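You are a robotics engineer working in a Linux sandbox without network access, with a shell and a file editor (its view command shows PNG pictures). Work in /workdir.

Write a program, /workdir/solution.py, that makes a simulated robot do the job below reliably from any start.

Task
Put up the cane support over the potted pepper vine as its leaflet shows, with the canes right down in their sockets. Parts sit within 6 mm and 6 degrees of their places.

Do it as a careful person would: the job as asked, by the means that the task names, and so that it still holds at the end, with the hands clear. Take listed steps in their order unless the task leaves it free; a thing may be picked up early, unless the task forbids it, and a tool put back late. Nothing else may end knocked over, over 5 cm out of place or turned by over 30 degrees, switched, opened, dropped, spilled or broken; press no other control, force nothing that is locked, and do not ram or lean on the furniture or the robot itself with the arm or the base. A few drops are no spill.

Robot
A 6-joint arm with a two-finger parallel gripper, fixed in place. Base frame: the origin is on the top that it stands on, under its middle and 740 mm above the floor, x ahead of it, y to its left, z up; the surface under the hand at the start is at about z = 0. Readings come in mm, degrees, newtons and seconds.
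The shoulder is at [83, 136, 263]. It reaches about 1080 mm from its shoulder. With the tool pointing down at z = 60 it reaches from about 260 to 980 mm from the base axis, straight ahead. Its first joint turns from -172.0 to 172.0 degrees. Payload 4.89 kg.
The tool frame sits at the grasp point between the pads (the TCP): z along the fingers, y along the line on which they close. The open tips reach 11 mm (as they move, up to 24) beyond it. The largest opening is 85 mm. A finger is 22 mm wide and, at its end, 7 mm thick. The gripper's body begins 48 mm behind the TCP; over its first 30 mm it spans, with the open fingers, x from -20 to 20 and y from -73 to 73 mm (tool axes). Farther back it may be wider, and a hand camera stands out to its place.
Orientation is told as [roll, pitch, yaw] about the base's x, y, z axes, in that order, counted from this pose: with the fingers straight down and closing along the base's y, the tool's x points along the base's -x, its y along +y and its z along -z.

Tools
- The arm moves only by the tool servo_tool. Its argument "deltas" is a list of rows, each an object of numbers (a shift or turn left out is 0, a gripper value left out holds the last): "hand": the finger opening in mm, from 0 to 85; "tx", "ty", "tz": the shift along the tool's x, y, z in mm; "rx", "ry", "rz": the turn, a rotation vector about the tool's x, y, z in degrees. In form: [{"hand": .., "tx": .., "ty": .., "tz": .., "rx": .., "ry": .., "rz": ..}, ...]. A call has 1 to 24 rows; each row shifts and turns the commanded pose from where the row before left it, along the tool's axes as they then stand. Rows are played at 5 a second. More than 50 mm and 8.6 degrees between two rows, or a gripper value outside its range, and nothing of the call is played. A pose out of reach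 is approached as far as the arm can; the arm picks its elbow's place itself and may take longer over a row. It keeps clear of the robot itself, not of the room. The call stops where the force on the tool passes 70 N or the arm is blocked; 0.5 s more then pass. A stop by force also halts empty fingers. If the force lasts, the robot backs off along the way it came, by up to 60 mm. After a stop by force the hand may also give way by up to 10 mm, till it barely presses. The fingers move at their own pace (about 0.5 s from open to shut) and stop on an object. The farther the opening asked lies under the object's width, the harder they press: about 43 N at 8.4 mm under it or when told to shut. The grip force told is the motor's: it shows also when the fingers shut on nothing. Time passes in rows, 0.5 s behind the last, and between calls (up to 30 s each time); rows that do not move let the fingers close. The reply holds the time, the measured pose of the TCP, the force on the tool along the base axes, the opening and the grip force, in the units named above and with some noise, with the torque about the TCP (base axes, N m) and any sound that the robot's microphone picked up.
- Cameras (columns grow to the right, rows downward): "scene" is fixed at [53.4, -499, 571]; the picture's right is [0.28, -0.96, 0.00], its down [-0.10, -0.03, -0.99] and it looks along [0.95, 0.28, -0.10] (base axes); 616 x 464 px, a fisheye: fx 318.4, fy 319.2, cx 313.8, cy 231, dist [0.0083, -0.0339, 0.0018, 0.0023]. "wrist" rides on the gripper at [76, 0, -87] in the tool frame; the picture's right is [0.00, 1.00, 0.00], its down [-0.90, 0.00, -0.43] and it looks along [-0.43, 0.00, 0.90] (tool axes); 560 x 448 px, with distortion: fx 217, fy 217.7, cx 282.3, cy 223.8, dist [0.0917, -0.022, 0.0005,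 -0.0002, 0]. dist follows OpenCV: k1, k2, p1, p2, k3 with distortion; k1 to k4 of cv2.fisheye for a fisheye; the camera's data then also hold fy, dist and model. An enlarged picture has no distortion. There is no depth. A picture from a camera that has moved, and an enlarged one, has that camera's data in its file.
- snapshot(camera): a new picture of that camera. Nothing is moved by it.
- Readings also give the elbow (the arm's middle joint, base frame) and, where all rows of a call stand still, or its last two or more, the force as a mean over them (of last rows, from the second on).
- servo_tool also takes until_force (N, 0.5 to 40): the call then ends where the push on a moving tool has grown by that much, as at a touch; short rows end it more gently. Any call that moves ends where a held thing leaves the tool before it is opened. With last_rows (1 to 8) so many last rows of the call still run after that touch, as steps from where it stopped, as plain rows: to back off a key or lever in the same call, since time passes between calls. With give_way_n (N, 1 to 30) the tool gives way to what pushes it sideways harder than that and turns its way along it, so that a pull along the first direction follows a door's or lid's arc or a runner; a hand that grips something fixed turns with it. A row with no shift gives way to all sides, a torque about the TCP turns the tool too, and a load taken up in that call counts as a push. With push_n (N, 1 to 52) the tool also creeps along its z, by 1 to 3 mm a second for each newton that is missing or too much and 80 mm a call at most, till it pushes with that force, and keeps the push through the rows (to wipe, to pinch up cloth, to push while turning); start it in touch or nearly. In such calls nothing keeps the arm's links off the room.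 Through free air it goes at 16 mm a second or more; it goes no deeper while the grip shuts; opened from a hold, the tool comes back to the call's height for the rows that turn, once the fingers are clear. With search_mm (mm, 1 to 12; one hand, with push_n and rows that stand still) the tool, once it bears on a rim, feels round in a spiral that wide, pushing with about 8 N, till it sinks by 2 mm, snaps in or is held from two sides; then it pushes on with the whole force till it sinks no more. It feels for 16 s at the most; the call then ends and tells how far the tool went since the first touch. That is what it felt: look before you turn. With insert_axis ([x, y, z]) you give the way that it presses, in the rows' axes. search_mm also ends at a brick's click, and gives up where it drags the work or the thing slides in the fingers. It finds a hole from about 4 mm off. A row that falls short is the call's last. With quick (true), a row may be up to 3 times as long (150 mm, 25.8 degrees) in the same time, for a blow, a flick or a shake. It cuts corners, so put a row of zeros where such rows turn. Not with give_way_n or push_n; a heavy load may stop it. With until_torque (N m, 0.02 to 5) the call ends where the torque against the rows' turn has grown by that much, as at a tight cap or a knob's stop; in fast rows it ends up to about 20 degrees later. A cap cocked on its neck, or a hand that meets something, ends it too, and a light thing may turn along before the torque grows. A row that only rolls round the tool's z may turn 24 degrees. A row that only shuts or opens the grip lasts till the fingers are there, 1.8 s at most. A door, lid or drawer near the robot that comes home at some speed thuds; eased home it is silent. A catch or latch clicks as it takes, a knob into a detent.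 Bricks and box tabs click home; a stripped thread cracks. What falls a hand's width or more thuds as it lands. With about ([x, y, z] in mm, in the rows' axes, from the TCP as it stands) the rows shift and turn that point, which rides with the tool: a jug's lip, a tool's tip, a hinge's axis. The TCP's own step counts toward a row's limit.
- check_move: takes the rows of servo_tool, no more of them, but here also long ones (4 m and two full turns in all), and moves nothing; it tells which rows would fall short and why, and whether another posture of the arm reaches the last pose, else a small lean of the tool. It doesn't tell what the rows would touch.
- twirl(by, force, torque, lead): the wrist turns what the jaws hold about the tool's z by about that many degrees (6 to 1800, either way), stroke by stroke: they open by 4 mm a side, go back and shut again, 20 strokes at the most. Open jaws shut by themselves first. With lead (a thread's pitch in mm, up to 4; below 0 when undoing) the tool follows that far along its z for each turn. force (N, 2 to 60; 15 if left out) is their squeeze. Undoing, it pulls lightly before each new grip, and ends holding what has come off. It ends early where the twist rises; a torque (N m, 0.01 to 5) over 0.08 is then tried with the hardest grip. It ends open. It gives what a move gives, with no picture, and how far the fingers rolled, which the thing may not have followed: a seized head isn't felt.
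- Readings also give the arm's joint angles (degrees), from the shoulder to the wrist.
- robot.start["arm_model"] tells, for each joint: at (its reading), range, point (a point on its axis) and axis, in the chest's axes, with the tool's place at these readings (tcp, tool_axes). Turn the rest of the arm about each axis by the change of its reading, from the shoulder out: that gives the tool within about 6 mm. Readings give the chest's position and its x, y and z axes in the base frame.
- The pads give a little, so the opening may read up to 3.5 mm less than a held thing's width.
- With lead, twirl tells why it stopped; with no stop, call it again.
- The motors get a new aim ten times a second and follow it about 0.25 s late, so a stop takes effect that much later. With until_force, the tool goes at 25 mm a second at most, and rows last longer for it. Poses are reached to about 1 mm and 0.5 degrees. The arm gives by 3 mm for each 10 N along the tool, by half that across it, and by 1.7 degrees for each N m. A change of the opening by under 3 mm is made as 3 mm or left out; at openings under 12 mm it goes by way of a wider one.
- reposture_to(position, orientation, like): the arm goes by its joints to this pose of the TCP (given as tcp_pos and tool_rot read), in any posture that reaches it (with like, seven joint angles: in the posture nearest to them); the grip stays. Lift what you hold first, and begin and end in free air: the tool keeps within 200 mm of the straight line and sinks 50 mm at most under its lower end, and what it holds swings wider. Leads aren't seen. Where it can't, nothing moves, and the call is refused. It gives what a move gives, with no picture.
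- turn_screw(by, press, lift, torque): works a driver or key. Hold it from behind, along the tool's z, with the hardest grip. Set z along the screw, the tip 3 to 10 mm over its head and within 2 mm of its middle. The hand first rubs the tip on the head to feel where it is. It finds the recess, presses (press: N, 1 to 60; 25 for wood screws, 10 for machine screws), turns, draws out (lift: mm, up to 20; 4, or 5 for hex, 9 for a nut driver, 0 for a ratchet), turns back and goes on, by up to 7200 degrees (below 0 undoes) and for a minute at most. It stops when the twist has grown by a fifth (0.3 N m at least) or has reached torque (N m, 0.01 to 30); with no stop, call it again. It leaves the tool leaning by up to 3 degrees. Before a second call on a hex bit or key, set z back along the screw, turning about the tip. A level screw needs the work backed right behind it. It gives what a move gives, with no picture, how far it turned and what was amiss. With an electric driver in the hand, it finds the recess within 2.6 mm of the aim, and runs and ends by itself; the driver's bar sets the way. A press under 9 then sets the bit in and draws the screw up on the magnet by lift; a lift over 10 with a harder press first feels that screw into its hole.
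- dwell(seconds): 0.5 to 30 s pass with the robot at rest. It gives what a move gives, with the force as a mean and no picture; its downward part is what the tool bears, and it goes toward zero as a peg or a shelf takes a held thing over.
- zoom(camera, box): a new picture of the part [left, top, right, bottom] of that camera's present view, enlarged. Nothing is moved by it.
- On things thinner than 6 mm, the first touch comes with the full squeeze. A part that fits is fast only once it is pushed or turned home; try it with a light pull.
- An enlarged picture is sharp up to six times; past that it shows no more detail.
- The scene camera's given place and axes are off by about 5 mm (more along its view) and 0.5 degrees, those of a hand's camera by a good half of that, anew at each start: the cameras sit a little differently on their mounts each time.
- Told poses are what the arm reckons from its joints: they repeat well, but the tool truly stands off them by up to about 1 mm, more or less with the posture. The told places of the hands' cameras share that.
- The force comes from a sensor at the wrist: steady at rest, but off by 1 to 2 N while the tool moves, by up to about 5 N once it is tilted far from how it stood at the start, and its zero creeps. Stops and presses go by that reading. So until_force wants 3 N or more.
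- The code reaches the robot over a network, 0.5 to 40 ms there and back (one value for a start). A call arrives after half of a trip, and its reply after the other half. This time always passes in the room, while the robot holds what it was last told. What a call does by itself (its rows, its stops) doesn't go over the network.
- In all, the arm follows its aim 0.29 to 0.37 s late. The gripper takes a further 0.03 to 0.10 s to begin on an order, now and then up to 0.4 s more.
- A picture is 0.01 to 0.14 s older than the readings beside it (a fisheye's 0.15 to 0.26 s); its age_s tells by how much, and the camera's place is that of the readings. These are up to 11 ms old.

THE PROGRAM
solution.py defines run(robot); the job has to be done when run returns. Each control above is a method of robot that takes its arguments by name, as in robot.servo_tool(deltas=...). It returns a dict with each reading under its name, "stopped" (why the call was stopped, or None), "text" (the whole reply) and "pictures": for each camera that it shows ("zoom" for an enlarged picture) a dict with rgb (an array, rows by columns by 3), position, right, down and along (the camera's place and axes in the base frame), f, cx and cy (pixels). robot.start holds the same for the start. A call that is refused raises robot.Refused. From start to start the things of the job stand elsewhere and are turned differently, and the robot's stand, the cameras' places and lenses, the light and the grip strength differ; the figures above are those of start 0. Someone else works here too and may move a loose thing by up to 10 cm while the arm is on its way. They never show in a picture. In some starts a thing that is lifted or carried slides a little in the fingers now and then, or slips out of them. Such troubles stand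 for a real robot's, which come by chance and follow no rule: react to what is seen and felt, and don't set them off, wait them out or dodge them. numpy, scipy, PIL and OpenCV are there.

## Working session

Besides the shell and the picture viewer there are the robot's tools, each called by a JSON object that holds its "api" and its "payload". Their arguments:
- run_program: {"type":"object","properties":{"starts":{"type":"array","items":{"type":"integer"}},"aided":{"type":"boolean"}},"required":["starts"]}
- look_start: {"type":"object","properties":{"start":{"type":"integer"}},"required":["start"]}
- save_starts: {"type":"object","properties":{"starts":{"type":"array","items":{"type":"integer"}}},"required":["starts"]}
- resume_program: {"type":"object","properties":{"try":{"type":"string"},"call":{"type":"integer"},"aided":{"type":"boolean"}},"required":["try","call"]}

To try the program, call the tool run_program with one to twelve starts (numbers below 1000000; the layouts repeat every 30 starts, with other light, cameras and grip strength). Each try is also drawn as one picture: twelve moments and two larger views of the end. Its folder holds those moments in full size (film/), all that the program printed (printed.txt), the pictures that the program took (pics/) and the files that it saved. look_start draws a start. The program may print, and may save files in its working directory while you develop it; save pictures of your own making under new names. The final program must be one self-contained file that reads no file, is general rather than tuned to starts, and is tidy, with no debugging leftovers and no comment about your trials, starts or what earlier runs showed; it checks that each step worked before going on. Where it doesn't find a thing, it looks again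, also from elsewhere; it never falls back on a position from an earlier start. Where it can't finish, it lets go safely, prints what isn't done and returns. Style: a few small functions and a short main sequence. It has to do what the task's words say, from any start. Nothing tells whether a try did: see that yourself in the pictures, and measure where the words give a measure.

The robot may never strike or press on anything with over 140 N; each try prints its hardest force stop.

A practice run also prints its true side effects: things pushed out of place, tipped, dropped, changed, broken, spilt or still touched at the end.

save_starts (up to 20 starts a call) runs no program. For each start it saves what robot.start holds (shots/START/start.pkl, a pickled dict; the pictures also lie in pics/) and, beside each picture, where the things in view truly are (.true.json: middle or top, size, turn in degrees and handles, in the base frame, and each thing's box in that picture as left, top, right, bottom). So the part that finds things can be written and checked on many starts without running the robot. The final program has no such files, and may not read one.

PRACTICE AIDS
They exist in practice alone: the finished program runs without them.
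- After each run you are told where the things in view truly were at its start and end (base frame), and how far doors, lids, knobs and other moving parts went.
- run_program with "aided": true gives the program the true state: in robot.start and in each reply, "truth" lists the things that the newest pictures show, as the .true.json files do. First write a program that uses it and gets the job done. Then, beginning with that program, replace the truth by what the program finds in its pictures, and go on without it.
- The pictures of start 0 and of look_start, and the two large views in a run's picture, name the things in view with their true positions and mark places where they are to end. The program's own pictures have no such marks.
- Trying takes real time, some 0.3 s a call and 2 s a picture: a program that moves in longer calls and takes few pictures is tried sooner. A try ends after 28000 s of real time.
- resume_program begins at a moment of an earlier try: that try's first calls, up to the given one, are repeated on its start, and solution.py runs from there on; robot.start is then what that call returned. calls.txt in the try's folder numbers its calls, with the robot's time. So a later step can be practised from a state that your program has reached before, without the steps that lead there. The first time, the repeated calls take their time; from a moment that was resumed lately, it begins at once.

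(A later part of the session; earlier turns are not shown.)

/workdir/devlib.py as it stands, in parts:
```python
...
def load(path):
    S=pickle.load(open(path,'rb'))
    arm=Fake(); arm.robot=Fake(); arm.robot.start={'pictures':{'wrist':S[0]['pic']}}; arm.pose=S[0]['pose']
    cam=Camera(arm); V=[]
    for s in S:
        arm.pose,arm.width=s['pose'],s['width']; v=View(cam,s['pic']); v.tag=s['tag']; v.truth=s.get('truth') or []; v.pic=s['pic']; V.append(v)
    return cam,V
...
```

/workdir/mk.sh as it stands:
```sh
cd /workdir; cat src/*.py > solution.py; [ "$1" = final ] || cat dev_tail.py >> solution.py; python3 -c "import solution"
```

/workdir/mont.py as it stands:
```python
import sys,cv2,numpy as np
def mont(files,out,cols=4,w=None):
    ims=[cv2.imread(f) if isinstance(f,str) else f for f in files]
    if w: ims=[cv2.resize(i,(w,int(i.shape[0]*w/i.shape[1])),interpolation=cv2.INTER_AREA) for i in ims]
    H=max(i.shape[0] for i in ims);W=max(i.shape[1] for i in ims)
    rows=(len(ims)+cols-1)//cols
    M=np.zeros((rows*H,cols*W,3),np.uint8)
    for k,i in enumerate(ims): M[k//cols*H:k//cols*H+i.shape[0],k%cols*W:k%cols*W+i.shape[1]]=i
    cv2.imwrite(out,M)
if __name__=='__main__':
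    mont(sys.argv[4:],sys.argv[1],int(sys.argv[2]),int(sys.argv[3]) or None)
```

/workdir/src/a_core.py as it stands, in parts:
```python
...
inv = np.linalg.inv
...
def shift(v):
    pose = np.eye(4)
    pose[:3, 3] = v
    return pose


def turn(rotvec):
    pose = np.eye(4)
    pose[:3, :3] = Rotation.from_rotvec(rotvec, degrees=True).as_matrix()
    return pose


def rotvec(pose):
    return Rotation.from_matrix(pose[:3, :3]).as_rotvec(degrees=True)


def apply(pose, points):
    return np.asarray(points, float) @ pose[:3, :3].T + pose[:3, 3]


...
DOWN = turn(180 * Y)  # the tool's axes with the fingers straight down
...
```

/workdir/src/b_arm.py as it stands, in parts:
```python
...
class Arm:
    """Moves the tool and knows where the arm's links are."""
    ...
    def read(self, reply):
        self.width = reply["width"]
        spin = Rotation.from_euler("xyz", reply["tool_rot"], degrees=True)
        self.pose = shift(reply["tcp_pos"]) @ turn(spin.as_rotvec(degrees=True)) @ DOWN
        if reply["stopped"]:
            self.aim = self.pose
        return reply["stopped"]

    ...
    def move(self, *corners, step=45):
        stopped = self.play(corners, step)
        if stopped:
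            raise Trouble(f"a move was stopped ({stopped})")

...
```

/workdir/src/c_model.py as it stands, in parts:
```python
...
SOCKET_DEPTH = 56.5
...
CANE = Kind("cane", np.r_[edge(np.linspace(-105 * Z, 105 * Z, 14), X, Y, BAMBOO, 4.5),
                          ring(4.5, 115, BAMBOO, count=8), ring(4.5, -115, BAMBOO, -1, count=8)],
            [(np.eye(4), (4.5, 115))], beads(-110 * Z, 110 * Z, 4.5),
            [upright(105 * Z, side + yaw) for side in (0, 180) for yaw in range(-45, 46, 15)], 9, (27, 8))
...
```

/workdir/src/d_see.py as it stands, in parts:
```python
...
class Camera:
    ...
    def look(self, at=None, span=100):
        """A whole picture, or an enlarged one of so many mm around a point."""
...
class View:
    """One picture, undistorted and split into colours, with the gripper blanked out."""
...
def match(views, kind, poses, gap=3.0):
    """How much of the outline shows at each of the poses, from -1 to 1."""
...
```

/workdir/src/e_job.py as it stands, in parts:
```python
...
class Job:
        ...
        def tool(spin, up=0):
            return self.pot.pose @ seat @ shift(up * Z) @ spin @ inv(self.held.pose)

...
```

```bash
cd /workdir && cat src/e_job.py dev_tail.py devlib.py sv.py
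```

```text
# ---------------------------------------------------------------- the job

FOUND = 0.62       # the least match at which a thing counts as seen
HIGH, CLEAR = 450, 340  # tool heights for looking about and for moving over everything
LEVEL = (8, 8, 0, 0, 0, 0)
MOUNT_SLACK = (3, 3, 5, 0.6, 0.6, 0.6)


class Job:
    def __init__(self, robot):
        self.arm = Arm(robot)
        self.camera = Camera(self.arm)
        self.pot = None
        self.things = []   # what stands about on the table
        self.fitted = []   # (kind, seat) of the parts that are on the pot
        self.held = None   # the part in the hand, with its pose in the tool frame

    # ---- finding things

    def look_round(self, place, twists, zoom_on=None):
        views = []
        for twist in twists:
            self.travel(self.arm.facing(place, twist), min(place[2], CLEAR))
            views.append(self.camera.look(zoom_on, 230))
        return views

    def find_pot(self):
        arm = self.arm
        here, twist = arm.pose[:3, 3], arm.joints(arm.pose)[5]
        for radius, swing in ((480, 0), (400, 30), (400, -30)):
            place = heading(bearing(here) + swing) * min(np.hypot(*here[:2]), radius) + HIGH * Z
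            for twist in (twist, 120, 0, -120):
                views = self.look_round(place, [twist])
                pose, score = locate(views, POT_RIM, grid(place - HIGH * Z, 700, 5), 5, LEVEL)
                if score > 0.8:
                    return pose
        raise Trouble("the pot isn't to be seen")

    def survey(self):
        """Finds the pot, measures the camera's mount on it, and finds everything around it."""
        camera, pose = self.camera, self.find_pot()
        high = self.look_round(pose[:3, 3] + HIGH * Z, (-120, 0, 120))
        camera.white = np.nanmedian(np.concatenate([v.rgb[v.hidden == 0] for v in high]), axis=0)
        for view in high:
            view.balance()
        pose, _ = locate(high[-1:], POT_RIM, grid(pose[:3, 3], 130, 4), 4, LEVEL)
        low = self.look_round(pose[:3, 3] + 215 * Z, (120, 0, -120), pose[:3, 3] + 80 * Z)
        told = camera.mount
        pose = refine(high + low, POT_RIM, pose, LEVEL, (10, 8, 6, 4), MOUNT_SLACK)
        pose, = search(low, POT, grid(pose[:3, 3], 0, 1, spins(120, 2)), 1.6)
        pose = refine(high + low, POT, pose, (3, 3, 0, 0, 0, 3), (3, 2, 1.5, 1.5), MOUNT_SLACK)
        if min(match([view], POT_RIM, pose, 2)[0] for view in high + low) < 0.75:
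            camera.mount = told
            raise Trouble("the pictures of the pot don't agree")
        self.pot = Thing(POT, pose)
        self.things = [self.pot]
        self.take_stock(high)

    def take_stock(self, views):
        middle = self.pot.pose[:3, 3]
        poses = grid(middle, 600, 25, spins(360, 8))
        facing_pot = np.einsum("nk,nk->n", poses[:, :3, 3] - middle, poses[:, :3, 1]) > 150
        pose, score = locate(views, LEAFLET, poses[facing_pot], 25, (30, 30, 0, 0, 0, 6), 5)
        if score > 0.35:
            self.things.append(Thing(LEAFLET, pose))
        pose, score = locate(views, HOLDER, grid(middle + 22.5 * Z, 500, 12, spins(180, 10)), 12,
                             (10, 10, 0, 0, 0, 6))
        if score > FOUND:
            self.things.append(Thing(HOLDER, pose))
            self.things += [Thing(CANE, pose @ shift([0, y, 97.5])) for y in (-65, 0, 65)]
        for kind, z in ((LARGE, 15.5), (SMALL, 15.5), (CAP, 16.5)):
            pose, score = locate(views, kind, grid(middle + z * Z, 500, 4), 4, LEVEL)
            if score > FOUND:
                self.things.append(Thing(kind, pose))
                if kind in RESTS:
                    rest, = search(views, RESTS[kind], grid(pose[:3, 3] - z * Z, 0, 1, spins(180, 3)))
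                    self.things.append(Thing(RESTS[kind], rest))

    def follow(self, views, thing):
        """Brings a standing thing's pose up to date, also if it was moved. True if it is seen."""
        kind, old = thing.kind, thing.pose
        shape = POT_RIM if kind is POT else kind
        slack = (5, 5, 0, 0, 0, 2 * (kind in (POT, HOLDER)))
        pose = refine(views, kind, old, slack, (5, 3, 2, 2))
        score = match(views, shape, pose)[0]
        if score < (0.4 if kind is CANE else FOUND):
            if kind is CANE:
                return False
            step, yaws = (12, range(-40, 41, 10)) if kind is HOLDER else (4, [0])
            turns = [turn(rotvec(old) + yaw * Z) for yaw in yaws]
            pose, score = locate(views, shape, grid(old[:3, 3], 130, step, turns), step, slack)
            if score < 0.75:
                return False
            if kind is POT:
                pose, = search(views, POT, [pose @ turn(yaw * Z) for yaw in range(-58, 60, 2)], 1.6)
                pose = refine(views, POT, pose, slack, (3, 2, 2))
            print(kind.name, "moved", (pose - old)[:3, 3])
        thing.pose = pose
        if kind is HOLDER:
            for cane in self.things:
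                if cane.kind is CANE and apart(old, pose) > 4:
                    cane.pose = pose @ inv(old) @ cane.pose
        return True

    def check(self, views, thing, others=False):
        """Follows the thing, and if asked its neighbours. Returns how far the farthest moved."""
        things = [t for t in self.things if others and t.kind in (POT, HOLDER, LARGE, SMALL, CAP)
                  and apart(t.pose, thing.pose) < 300 and t is not thing]
        before = [t.pose for t in things + [thing]]
        for other in things:
            self.follow(views, other)
        if not self.follow(views, thing):
            raise Trouble(f"the {thing.kind.name} isn't where it was")
        return max(apart(t.pose, old) for t, old in zip(things + [thing], before))

    # ---- keeping clear

    def solids(self, but=None):
        things = [(t.kind, t.pose) for t in self.things if t is not but]
        things += [(kind, self.pot.pose @ seat) for kind, seat in self.fitted]
        return FIXTURES + [(pose @ own, size) for kind, pose in things for own, size in kind.solids]

    def gaps(self, corners, balls, but=None, step=15):
        poses = [pose for a, b in zip(corners, corners[1:]) for pose in between(a, b, step)[1:]]
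        solids = self.solids(but)
        return np.min([self.arm.gaps(pose, balls, solids) for pose in corners[:1] + poses], axis=0)

    def choose(self, ways, opening, but=None):
        """Which of the ways (tool poses, from the goal outward) leaves the most room."""
        arm, balls = self.arm, hand_shape(opening)
        twist, costs = arm.joints(arm.aim)[5], {}
        for k, way in enumerate(ways):
            if all(map(arm.reaches, way)):
                top = arm.raised(way[-1], CLEAR)
                gaps = self.gaps(way + [top], balls, but, 30)
                if gaps.min() > 0:
                    costs[k] = (np.exp(-gaps / 6).sum() + (CLEAR - min(top[2, 3], CLEAR)) / 200
                                + abs(arm.joints(way[0])[5] - twist) / 4000)
        if not costs:
            raise Trouble("there is no room for the hand")
        return min(costs, key=costs.get)

    def travel(self, goal, height=CLEAR):
        self.arm.move(*self.arm.route(goal, height))

    # ---- handling

    def pick(self, part):
        arm, kind = self.arm, part.kind
        opening = kind.width + kind.play[0]
        for _ in range(4):
            ways = [[part.pose @ grip, part.pose @ grip @ shift(-70 * Z)] for grip in kind.grips]
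            grip = kind.grips[self.choose(ways, opening, part)]
            ready = grip @ shift(-70 * Z)
            self.travel(arm.raised(part.pose @ ready, CLEAR))
            arm.grip(opening)
            if self.check([self.camera.look()], part, others=True) < 10:
                arm.move(part.pose @ ready)
                if self.check([self.camera.look()], part, others=True) < 10:
                    break
        arm.move(part.pose @ grip @ shift(-40 * Z))
        arm.play([part.pose @ grip], 5, until_force=5)
        if apart(arm.pose, part.pose @ grip) > 4:
            raise Trouble(f"the fingers met something at the {kind.name}")
        arm.grip(0)
        arm.settle()
        if abs(arm.width - kind.width) > 5:
            raise Trouble(f"the fingers missed the {kind.name}")
        self.things.remove(part)
        self.held = Thing(kind, inv(grip))
        arm.move(shift(50 * Z) @ arm.aim, step=15)

    def inspect_grip(self, views):
        """Measures how the part sits in the fingers."""
        kind, tool = self.held.kind, self.arm.pose
        in_tool = Kind(kind.name, placed(self.held.pose, kind.outline), [])
        pose = refine(views, in_tool, tool, (2, 0.5, 4, 1 if kind is CANE else 4, 3, 1), (8, 6, 4, 3, 2, 2))
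        self.held.pose = inv(tool) @ pose @ self.held.pose

    def place(self, seat, lift):
        arm, kind = self.arm, self.held.kind
        height = 285 + 220 * (kind is CANE)

        def tool(spin, up=0):
            return self.pot.pose @ seat @ shift(up * Z) @ spin @ inv(self.held.pose)

        for _ in range(4):
            options = spins(360, 5)
            if kind is CANE:
                outward = (self.pot.pose @ seat)[:3, 0]
                options = [spin for spin in options if angle_between(tool(spin)[:3, 0], outward) < 28]
            ways = [[tool(spin) @ shift(-50 * Z), tool(spin), tool(spin, lift)] for spin in options]
            spin = options[self.choose(ways, kind.width + kind.play[1])]
            self.travel(arm.raised(tool(spin, lift), max(height, CLEAR)), max(height, CLEAR))
            views = [self.camera.look()]
            self.inspect_grip(views)
            if self.check(views, self.pot) < 10:
                break
        for _ in range(3):
            arm.move(tool(spin, lift))
            views = [self.camera.look()]
            if kind is CANE:
                views.append(self.camera.look(apply(self.pot.pose @ seat, -60 * Z), 110))
            self.check(views, self.pot)
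            self.inspect_grip(views)
            if apart(arm.pose @ self.held.pose, self.pot.pose @ seat @ shift(lift * Z)) < 3:
                break
        arm.move(tool(spin, lift))
        beyond, force = {CANE: (6, 8), CAP: (6, 5)}.get(kind, (-1, 4))
        arm.play([tool(spin, -beyond)], 4, until_force=force)
        short = (inv(self.pot.pose @ seat) @ arm.pose @ self.held.pose)[2, 3]
        print(kind.name, "short", round(short, 1))
        if short > 12:
            raise Trouble(f"the {kind.name} stopped {short:.0f} mm short")
        arm.grip(kind.width + kind.play[1])
        self.held = None
        arm.move(arm.aim @ shift(-50 * Z), step=15)
        self.fitted.append((kind, seat))
        arm.move(arm.raised(arm.aim, CLEAR))
        arm.grip(85)
        views = [self.camera.look()]
        pose = refine(views, kind, self.pot.pose @ seat, (3, 3, 8, 3, 3, 0))
        off = inv(self.pot.pose @ seat) @ pose
        print(kind.name, "seated", off[:3, 3].round(1), rotvec(off).round(1), match(views, kind, pose))

    def nearest(self, kind):
        parts = [thing for thing in self.things if thing.kind is kind]
        if not parts:
            raise Trouble(f"no {kind.name} is to be seen")
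        return min(parts, key=lambda part: apart(part.pose, self.pot.pose))


def run(robot):
    job = Job(robot)
    try:
        job.survey()
    except Trouble as t:
        print(t)
        job.survey()
    for kind, seat, lift in [(CANE, seat, SOCKET_DEPTH + 10) for seat in CANE_SEATS] + [
            (LARGE, LARGE_SEAT, 150), (SMALL, SMALL_SEAT, 90), (CAP, CAP_SEAT, 50)]:
        job.pick(job.nearest(kind))
        job.place(seat, lift)


# ======================= development hooks
import pickle as _pk, traceback as _tb, sys as _sys
_S = []
_run, _vinit = run, View.__init__
_last = {}
def _events(n, truth):
    for t in truth:
        if 'bamboo' in t['name']: continue
        c = np.array(t['centre']); o = _last.get(t['name'])
        held = _J and _J[0].held and _J[0].held.kind.name.split()[0] in t['name'] and 'rest' not in t['name']
        if o is not None and np.linalg.norm(c - o[0]) > 5 and not held and not o[2]: print('  [%d] EVENT' % n, t['name'], o[:2], '->', c, t['yaw'], 'tilt', t['tilt'])
        _last[t['name']] = (c, t['yaw'], bool(held))
class _Spy:
    def __init__(s, r): s._r = r; s.start = r.start; s.Refused = r.Refused; s.truth = None; s.n = 0
    def __getattr__(s, k):
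        f = getattr(s._r, k)
        def g(**kw):
            rep = f(**kw); s.n += 1
            if 'truth' in rep: s.truth = rep['truth']; _events(s.n, rep['truth'])
            if rep.get('stopped') and 'until_force' not in kw: print('  [%d] STOP' % s.n, rep['stopped'][:150], rep['tcp_pos'], rep['width'])
            return rep
        return g
def _init(self, camera, picture):
    _vinit(self, camera, picture)
    fr = _sys._getframe(2); tag = fr.f_code.co_name
    if tag.startswith('<'): tag = fr.f_back.f_code.co_name
    j = _J[0]
    _S.append(dict(tag=tag, pic=picture, pose=camera.arm.pose.copy(), width=camera.arm.width, truth=camera.arm.robot.truth, call=camera.arm.robot.n,
                   mount=camera.mount.copy(), white=camera.white, held=None if not j.held else (j.held.kind.name, j.held.pose.copy()),
                   things=[(t.kind.name, t.pose.copy()) for t in j.things], fitted=[(k.name, s) for k, s in j.fitted]))
View.__init__ = _init
_J = []; _jinit = Job.__init__
def _ji(self, robot): _J.append(self); _jinit(self, robot)
Job.__init__ = _ji
def run(robot):
    np.set_printoptions(precision=2, suppress=True)
    try: _run(_Spy(robot))
    except Exception: print(_tb.format_exc()[-600:])
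    _S.insert(0, dict(tag='start', pic=robot.start['pictures']['wrist'], pose=Arm(robot).pose, width=85, truth=robot.start.get('truth'), call=0))
    _pk.dump(_S, open('shots.pkl', 'wb'))
import pickle,glob,time,importlib,sys
exec(''.join(open(f).read() for f in sorted(glob.glob('/workdir/src/*.py'))))
from mont import mont
class Fake: pass
def load(path):
    S=pickle.load(open(path,'rb'))
    arm=Fake(); arm.robot=Fake(); arm.robot.start={'pictures':{'wrist':S[0]['pic']}}; arm.pose=S[0]['pose']
    cam=Camera(arm); V=[]
    for s in S:
        arm.pose,arm.width=s['pose'],s['width']; v=View(cam,s['pic']); v.tag=s['tag']; v.truth=s.get('truth') or []; v.pic=s['pic']; V.append(v)
    return cam,V
def tru(V,name):
    out={}
    for v in V:
        for t in v.truth:
            if name in t['name']: out[tuple(np.round(np.array(t['centre'])/8))]=t
    return list(out.values())
def draw(v,items,k=1,mask=True):
    im=np.nan_to_num(v.rgb)[...,::-1].copy()
    if mask: im[v.hidden>0]=im[v.hidden>0]*.7+[50,0,0]
    im=cv2.resize(np.clip(im,0,255).astype(np.uint8),None,fx=k,fy=k,interpolation=cv2.INTER_CUBIC)
    for kind,pose in items:
        if kind.outline is None: continue
        p,o,sh=v.silhouette(kind.outline,pose[None])
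        for u,w in (v.pixels(p[0][sh[0]])+.5)*k-.5:
            if abs(u)+abs(w)<5000: cv2.circle(im,(int(round(u)),int(round(w))),1,(255,255,0),-1)
    return im
def fmt(P): return str(np.round(P[:3,3],1).tolist())+' yaw %.1f tilt %.1f'%(bearing(P[:3,0]),angle_between(P[:3,2],Z))
KINDS={k.name:k for k in (POT,CANE,LARGE,SMALL,CAP,HOLDER,LEAFLET)}
def load2(run):
    """views with the mounts and white that the program ended with"""
    path=glob.glob(f'/workdir/runs/{run}*')[0]+'/shots.pkl'
    S=pickle.load(open(path,'rb'))
    arm=Fake(); arm.robot=Fake(); arm.robot.start={'pictures':{'wrist':S[0]['pic']}}; arm.pose=S[0]['pose']
    cam=Camera(arm); cam.mount0=cam.mount; cam.mount=S[-1]['mount']; cam.white=S[-1]['white']; V=[]
    for s in S:
        arm.pose,arm.width=s['pose'],s['width']; v=View(cam,s['pic']); v.tag=s['tag']; v.truth=s.get('truth') or []; v.s=s; V.append(v)
    return cam,V
def beliefs(v):
    s=v.s; it=[(KINDS[n],p) for n,p in s.get('things',[]) if n in KINDS]
    if s.get('held'): it.append((KINDS[s['held'][0]],s['pose']@s['held'][1]))
    if it: it+=[(KINDS[n],it[0][1]@p) for n,p in s.get('fitted',[])]
    return it
from devlib import *
cam,V=load2(sys.argv[1])
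if len(sys.argv)==2: print([(i,v.tag,v.s['call']) for i,v in enumerate(V)]); sys.exit()
idx=[int(i) for i in sys.argv[2].split(',')]; w=int(sys.argv[3]) if len(sys.argv)>3 else 560
ims=[]
for i in idx:
    im=draw(V[i],beliefs(V[i]) if len(sys.argv)<5 else [],w/560,mask=len(sys.argv)<5); cv2.putText(im,f'{i} {V[i].tag} c{V[i].s["call"]}',(5,18),0,.6,(0,255,255),2); ims.append(im)
mont(ims,'pics/m1.png',min(len(ims),1500//w),w)
```

```bash
cd /workdir && python3 sv.py 023 && python3 sv.py 023 15,16,17,18,19,21 500 && ls runs/023* && cat runs/023*/printed.txt && ls start0/pics
```

```text
[(0, 'start', 0), (1, 'look_round', 3), (2, 'look_round', 7), (3, 'look_round', 10), (4, 'look_round', 13), (5, 'look_round', 16), (6, 'look_round', 19), (7, 'look_round', 22), (8, 'look_round', 25), (9, 'look_round', 28), (10, 'look_round', 31), (11, 'look_round', 34), (12, 'look_round', 37), (13, 'look_round', 40), (14, 'look_round', 43), (15, 'pick', 47), (16, 'pick', 50), (17, 'place', 59), (18, 'place', 62), (19, 'place', 64), (20, 'place', 67), (21, 'place', 69)]
calls.txt
film
film.png
pics
printed.txt
shots.pkl
solution.py
  [14] EVENT pepper vine pot (array([ 475., -241.,   84.]), 176.0) -> [ 536. -203.   84.] 175.0 tilt 0
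  [15] EVENT pepper vine pot (array([ 536., -203.,   84.]), 175.0) -> [ 542. -199.   84.] 175.0 tilt 0
the pictures of the pot don't agree
cane short 56.9
Traceback (most recent call last):
  File "solution.py", line 782, in run
    try: _run(_Spy(robot))
         ~~~~^^^^^^^^^^^^^
  File "solution.py", line 743, in run
    job.place(seat, lift)
    ~~~~~~~~~^^^^^^^^^^^^
  File "solution.py", line 714, in place
    raise Trouble(f"the {kind.name} stopped {short:.0f} mm short")
<run_path>.Trouble: the cane stopped 57 mm short

000_scene.json
000_scene.png
000_wrist.json
000_wrist.png
```

View /workdir/pics/m1.png

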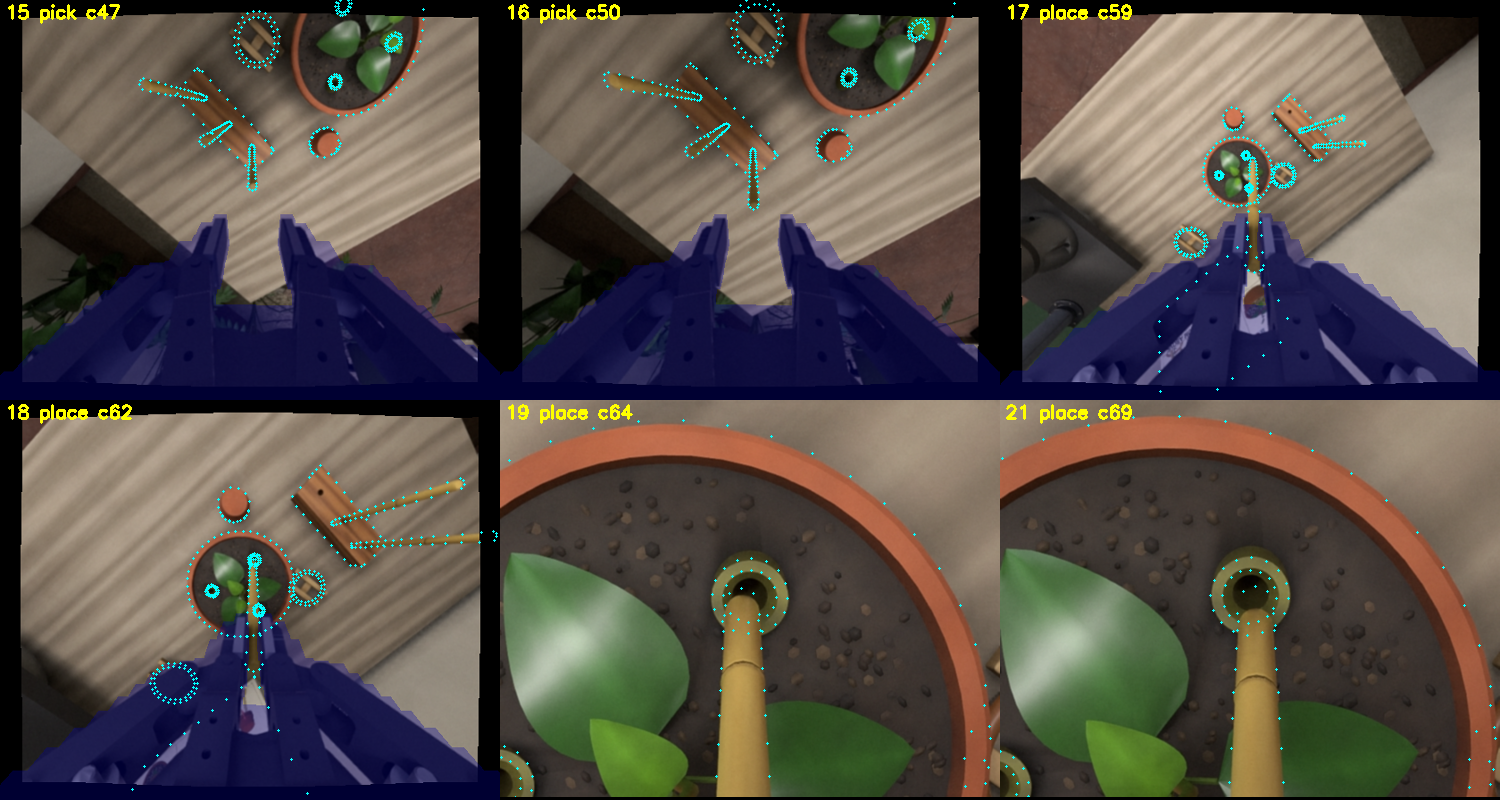

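View /workdir/start0/pics/000_scene.png

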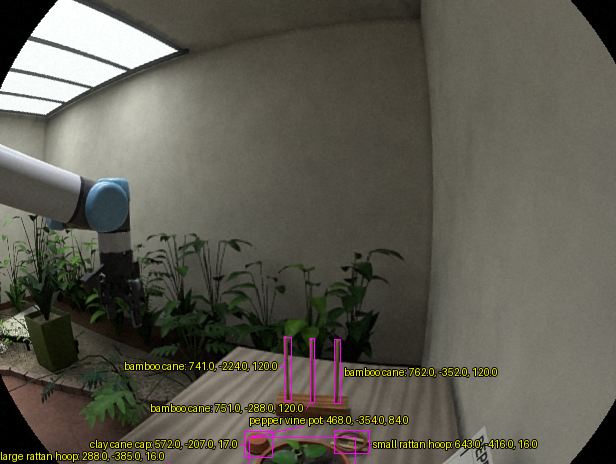

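```bash
cd /workdir && python3 - <<'E'
s=open('src/e_job.py').read()
s=s.replace("""                views.append(self.camera.look(apply(self.pot.pose @ seat, -60 * Z), 110))""","""                views.append(self.camera.look(apply(arm.pose @ self.held.pose, -115 * Z), 110))""")
s=s.replace("""        arm.move(tool(spin, lift))
        beyond,""","""        arm.move(tool(spin, lift), tool(spin, {CANE: SOCKET_DEPTH + 10}.get(kind, lift)), step=25)
        beyond,""")
s=s.replace("SOCKET_DEPTH + 10) for seat","SOCKET_DEPTH + 90) for seat")
open('src/e_job.py','w').write(s)
E
sh mk.sh; cat tr.py | head -30
```

```text
import json,pickle,glob,os
for s in sorted(int(x) for x in os.listdir('shots')):
    d=pickle.load(open(f'shots/{s}/start.pkl','rb'))
    T={}
    for c in('scene','wrist'):
        for t in json.load(open(f'shots/{s}/pics/000_{c}.true.json'))['things']:
            T[(t['name'],tuple(t['centre']))]=t
    print(s,'tcp',d['tcp_pos'],d['tool_rot'],'chest',d['chest position'],'J',d['joint angles'],'cam',d['pictures']['scene']['position'])
    print('    ',' | '.join(f"{t['name'].split()[0][:3]+t['name'].split()[-1]} {[int(x) for x in t['centre']]} {[int(x) for x in t['size']]} {int(t['yaw'])}" for t in T.values()))
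```

{"api": "run_program", "payload": {"starts": [147], "aided": true}}

```text
start 147: the program ran to its end; ended at 283 s after 198 calls; force stops 0; side effects: none; picture: runs/024_start147/film.png
truly, at the start (base frame, mm): pepper vine pot middle [475.0, -241.0, 84.0], turned 176.0 degrees; bamboo cane middle [755.0, -171.0, 120.0], turned -174.0 degrees; bamboo cane middle [762.0, -235.0, 120.0], turned -174.0 degrees; bamboo cane middle [768.0, -300.0, 120.0], turned -174.0 degrees; large rattan hoop middle [276.0, -270.0, 16.0], turned -173.0 degrees; small rattan hoop middle [639.0, -304.0, 16.0], turned -167.0 degrees; clay cane cap middle [630.0, -83.0, 17.0], turned -21.0 degrees
truly, at the end (base frame, mm): pepper vine pot middle [475.0, -241.0, 84.0], turned 176.0 degrees; bamboo cane middle [445.0, -220.0, 142.0], turned -52.0 degrees; bamboo cane middle [508.0, -225.0, 142.0], turned 14.0 degrees; bamboo cane middle [472.0, -278.0, 142.0], turned -125.0 degrees; large rattan hoop middle [475.0, -241.0, 131.0], turned -150.0 degrees; small rattan hoop middle [475.0, -241.0, 190.0], turned -68.0 degrees; clay cane cap middle [476.0, -242.0, 244.0], turned -57.0 degrees; small hoop rest middle [638.0, -304.0, 6.0], turned -167.0 degrees; large hoop rest middle [276.0, -270.0, 6.0], turned -173.0 degrees; cane holder middle [762.0, -235.0, 23.0], turned -174.0 degrees; pepper vine support leaflet middle [200.0, -487.0, 133.0], turned 180.0 degrees
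cane short -0.5
cane seated [-0.8  1.1  0.3] [-0.3 -0.8 -0. ] [0.77]
cane short -1.0
cane seated [-0.3  1.6 -1.2] [-0.4  0.4  0. ] [0.83]
cane short -1.2
cane seated [ 0.4 -0.2 -1.8] [1.  0.6 0. ] [0.8]
large hoop short 0.4
large hoop seated [-1.2 -1.   4.6] [ 0.8 -2.5  0. ] [0.77]
small hoop short 1.4
small hoop seated [0.9 0.2 1.3] [ 0.5 -0.1 -0. ] [0.82]
cap short 0.3
cap seated [1.7 0.1 5.7] [-1.3  4.   0. ] [0.96]
```

View /workdir/runs/024_start147/film.png

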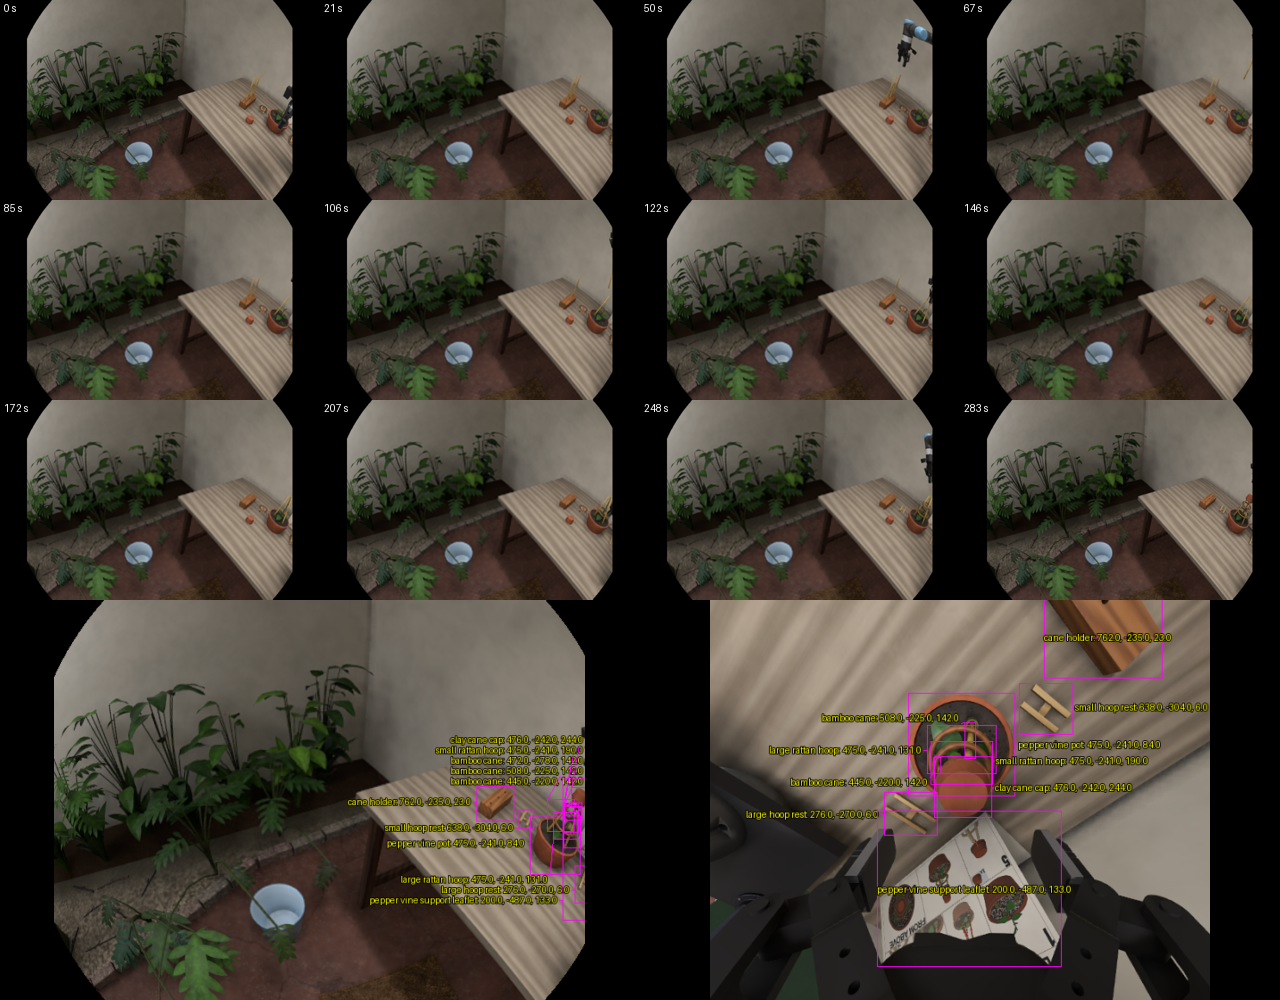

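```bash
cd /workdir && python3 - <<'E'
import pickle
S=pickle.load(open('runs/024_start147/shots.pkl','rb'))
for t in S[-1]['truth']: print(t)
E
cat > dev_tail.py <<'E'


# ======================= development hooks
import pickle as _pk, traceback as _tb, sys as _sys
_S = []; _L = []
_run, _vinit = run, View.__init__
_last = {}; _hold = {}
_NAMES = {'cane': 'bamboo cane', 'large hoop': 'large rattan hoop', 'small hoop': 'small rattan hoop', 'cap': 'clay cane cap'}
def _events(n, rep):
    truth = rep['truth']; held = _J[0].held if _J else None
    _L.append((n, rep['t'], rep['tcp_pos'], rep['tool_rot'], rep['width'], rep['ft_force'], truth, held and held.kind.name))
    if held:
        tool = shift(rep['tcp_pos']) @ turn(Rotation.from_euler('xyz', rep['tool_rot'], degrees=True).as_rotvec(degrees=True)) @ DOWN
        c = [(apply(inv(tool), t['centre']), t) for t in truth if t['name'] == _NAMES[held.kind.name]]
        if c:
            p, t = min(c, key=lambda x: np.linalg.norm(x[0] - held.pose[:3, 3]))
            if np.linalg.norm(p - _hold.get('p', held.pose[:3, 3])) > 2.5: print('  [%d] INHAND' % n, held.kind.name, _hold.get('p', held.pose[:3, 3]).round(0), '->', p.round(0), 'z', t['centre'][2], 'tilt', t['tilt'], 'w', rep['width']); _hold['p'] = p
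    else: _hold.clear()
    for t in truth:
        if 'bamboo' in t['name']: continue
        c = np.array(t['centre']); o = _last.get(t['name'])
        h = held and _NAMES[held.kind.name] == t['name']
        if o is not None and np.linalg.norm(c - o[0]) > 5 and not h and not o[2]: print('  [%d] EVENT' % n, t['name'], o[0], '->', c, 'yaw', o[1], t['yaw'], 'tilt', t['tilt'])
        _last[t['name']] = (c, t['yaw'], bool(h))
def _score(truth):
    pot = [t for t in truth if t['name'] == 'pepper vine pot']
    if not pot: return print('SCORE no pot')
    c = np.array(pot[0]['centre']); out = []; ok = 0
    for t in truth:
        d = np.array(t['centre']) - c; r = np.hypot(*d[:2]); z = t['centre'][2]
        want = {'bamboo cane': (37.5, 142, 12), 'large rattan hoop': (0, 131, 0), 'small rattan hoop': (0, 190, 0), 'clay cane cap': (0, 244, 0)}.get(t['name'])
        if want:
            good = np.hypot(r - want[0], z - want[1]) < 4 and abs(t['tilt'] - want[2]) < 4; ok += good
            if not good: out.append('%s r%.0f z%.0f t%.0f' % (t['name'], r, z, t['tilt']))
    print('SCORE', ok, out)
class _Spy:
    def __init__(s, r): s._r = r; s.start = r.start; s.Refused = r.Refused; s.truth = None; s.n = 0
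    def __getattr__(s, k):
        f = getattr(s._r, k)
        def g(**kw):
            rep = f(**kw); s.n += 1
            if 'truth' in rep: s.truth = rep['truth']; _events(s.n, rep)
            if rep.get('stopped') and 'until_force' not in kw: print('  [%d] STOP' % s.n, rep['stopped'][:150], rep['tcp_pos'], rep['width'])
            return rep
        return g
def _init(self, camera, picture):
    _vinit(self, camera, picture)
    fr = _sys._getframe(2); tag = fr.f_code.co_name
    if tag.startswith('<'): tag = fr.f_back.f_code.co_name
    j = _J[0]
    _S.append(dict(tag=tag, pic=picture, pose=camera.arm.pose.copy(), width=camera.arm.width, truth=camera.arm.robot.truth, call=camera.arm.robot.n,
                   mount=camera.mount.copy(), white=camera.white, held=None if not j.held else (j.held.kind.name, j.held.pose.copy()),
                   things=[(t.kind.name, t.pose.copy()) for t in j.things], fitted=[(k.name, s) for k, s in j.fitted]))
View.__init__ = _init
_J = []; _jinit = Job.__init__
def _ji(self, robot): _J.append(self); _jinit(self, robot)
Job.__init__ = _ji
def run(robot):
    np.set_printoptions(precision=1, suppress=True)
    spy = _Spy(robot)
    try: _run(spy)
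    except Trouble as e: print('  [%d] TROUBLE' % spy.n, e)
    except Exception: print(_tb.format_exc()[-600:])
    if spy.truth: _score(spy.truth)
    _S.insert(0, dict(tag='start', pic=robot.start['pictures']['wrist'], pose=Arm(robot).pose, width=85, truth=robot.start.get('truth'), call=0))
    _pk.dump(_S, open('shots.pkl', 'wb')); _pk.dump(_L, open('log.pkl', 'wb'))
E
python3 - <<'E'
s=open('/workdir/src/e_job.py').read()
s=s.replace("""        print(kind.name, "short", round(short, 1))
""","")
s=s.replace("""        print(kind.name, "seated", off[:3, 3].round(1), rotvec(off).round(1), match(views, kind, pose))
""","")
open('/workdir/src/e_job.py','w').write(s)
E
sh mk.sh; df -h /workdir | tail -1; du -sh runs; nproc
```

```text
{'name': 'pepper vine pot', 'centre': [475.0, -241.0, 84.0], 'size': [184.0, 181.0, 167.0], 'yaw': 176.0, 'tilt': 0, 'foot_top_z': [0.0, 167.0]}
{'name': 'bamboo cane', 'centre': [445.0, -220.0, 142.0], 'size': [9.0, 9.0, 230.0], 'yaw': -52.0, 'tilt': 13, 'foot_top_z': [29.0, 256.0]}
{'name': 'bamboo cane', 'centre': [508.0, -225.0, 142.0], 'size': [9.0, 9.0, 230.0], 'yaw': 14.0, 'tilt': 13, 'foot_top_z': [29.0, 256.0]}
{'name': 'bamboo cane', 'centre': [472.0, -278.0, 142.0], 'size': [9.0, 9.0, 230.0], 'yaw': -125.0, 'tilt': 13, 'foot_top_z': [29.0, 256.0]}
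{'name': 'large rattan hoop', 'centre': [475.0, -241.0, 131.0], 'size': [102.0, 102.0, 7.0], 'yaw': -150.0, 'tilt': 3, 'foot_top_z': [124.0, 138.0]}
{'name': 'small rattan hoop', 'centre': [475.0, -241.0, 190.0], 'size': [76.0, 76.0, 7.0], 'yaw': -68.0, 'tilt': 1, 'foot_top_z': [186.0, 194.0]}
{'name': 'clay cane cap', 'centre': [476.0, -242.0, 244.0], 'size': [59.0, 58.0, 33.0], 'yaw': -57.0, 'tilt': 0, 'foot_top_z': [227.0, 260.0]}
{'name': 'small hoop rest', 'centre': [638.0, -304.0, 6.0], 'size': [41.0, 90.0, 12.0], 'yaw': -167.0, 'tilt': 0, 'foot_top_z': [0.0, 12.0]}
{'name': 'large hoop rest', 'centre': [276.0, -270.0, 6.0], 'size': [53.0, 116.0, 12.0], 'yaw': -173.0, 'tilt': 0, 'foot_top_z': [0.0, 12.0]}
{'name': 'cane holder', 'centre': [762.0, -235.0, 23.0], 'size': [60.0, 190.0, 45.0], 'yaw': -174.0, 'tilt': 0, 'foot_top_z': [0.0, 45.0]}
{'name': 'pepper vine support leaflet', 'centre': [200.0, -487.0, 133.0], 'size': [420.0, 193.0, 265.0], 'yaw': 180.0, 'tilt': 0, 'foot_top_z': [0.0, 265.0]}
/dev/vda        252G  1.8G   80G   3% /
367M	runs
2
```

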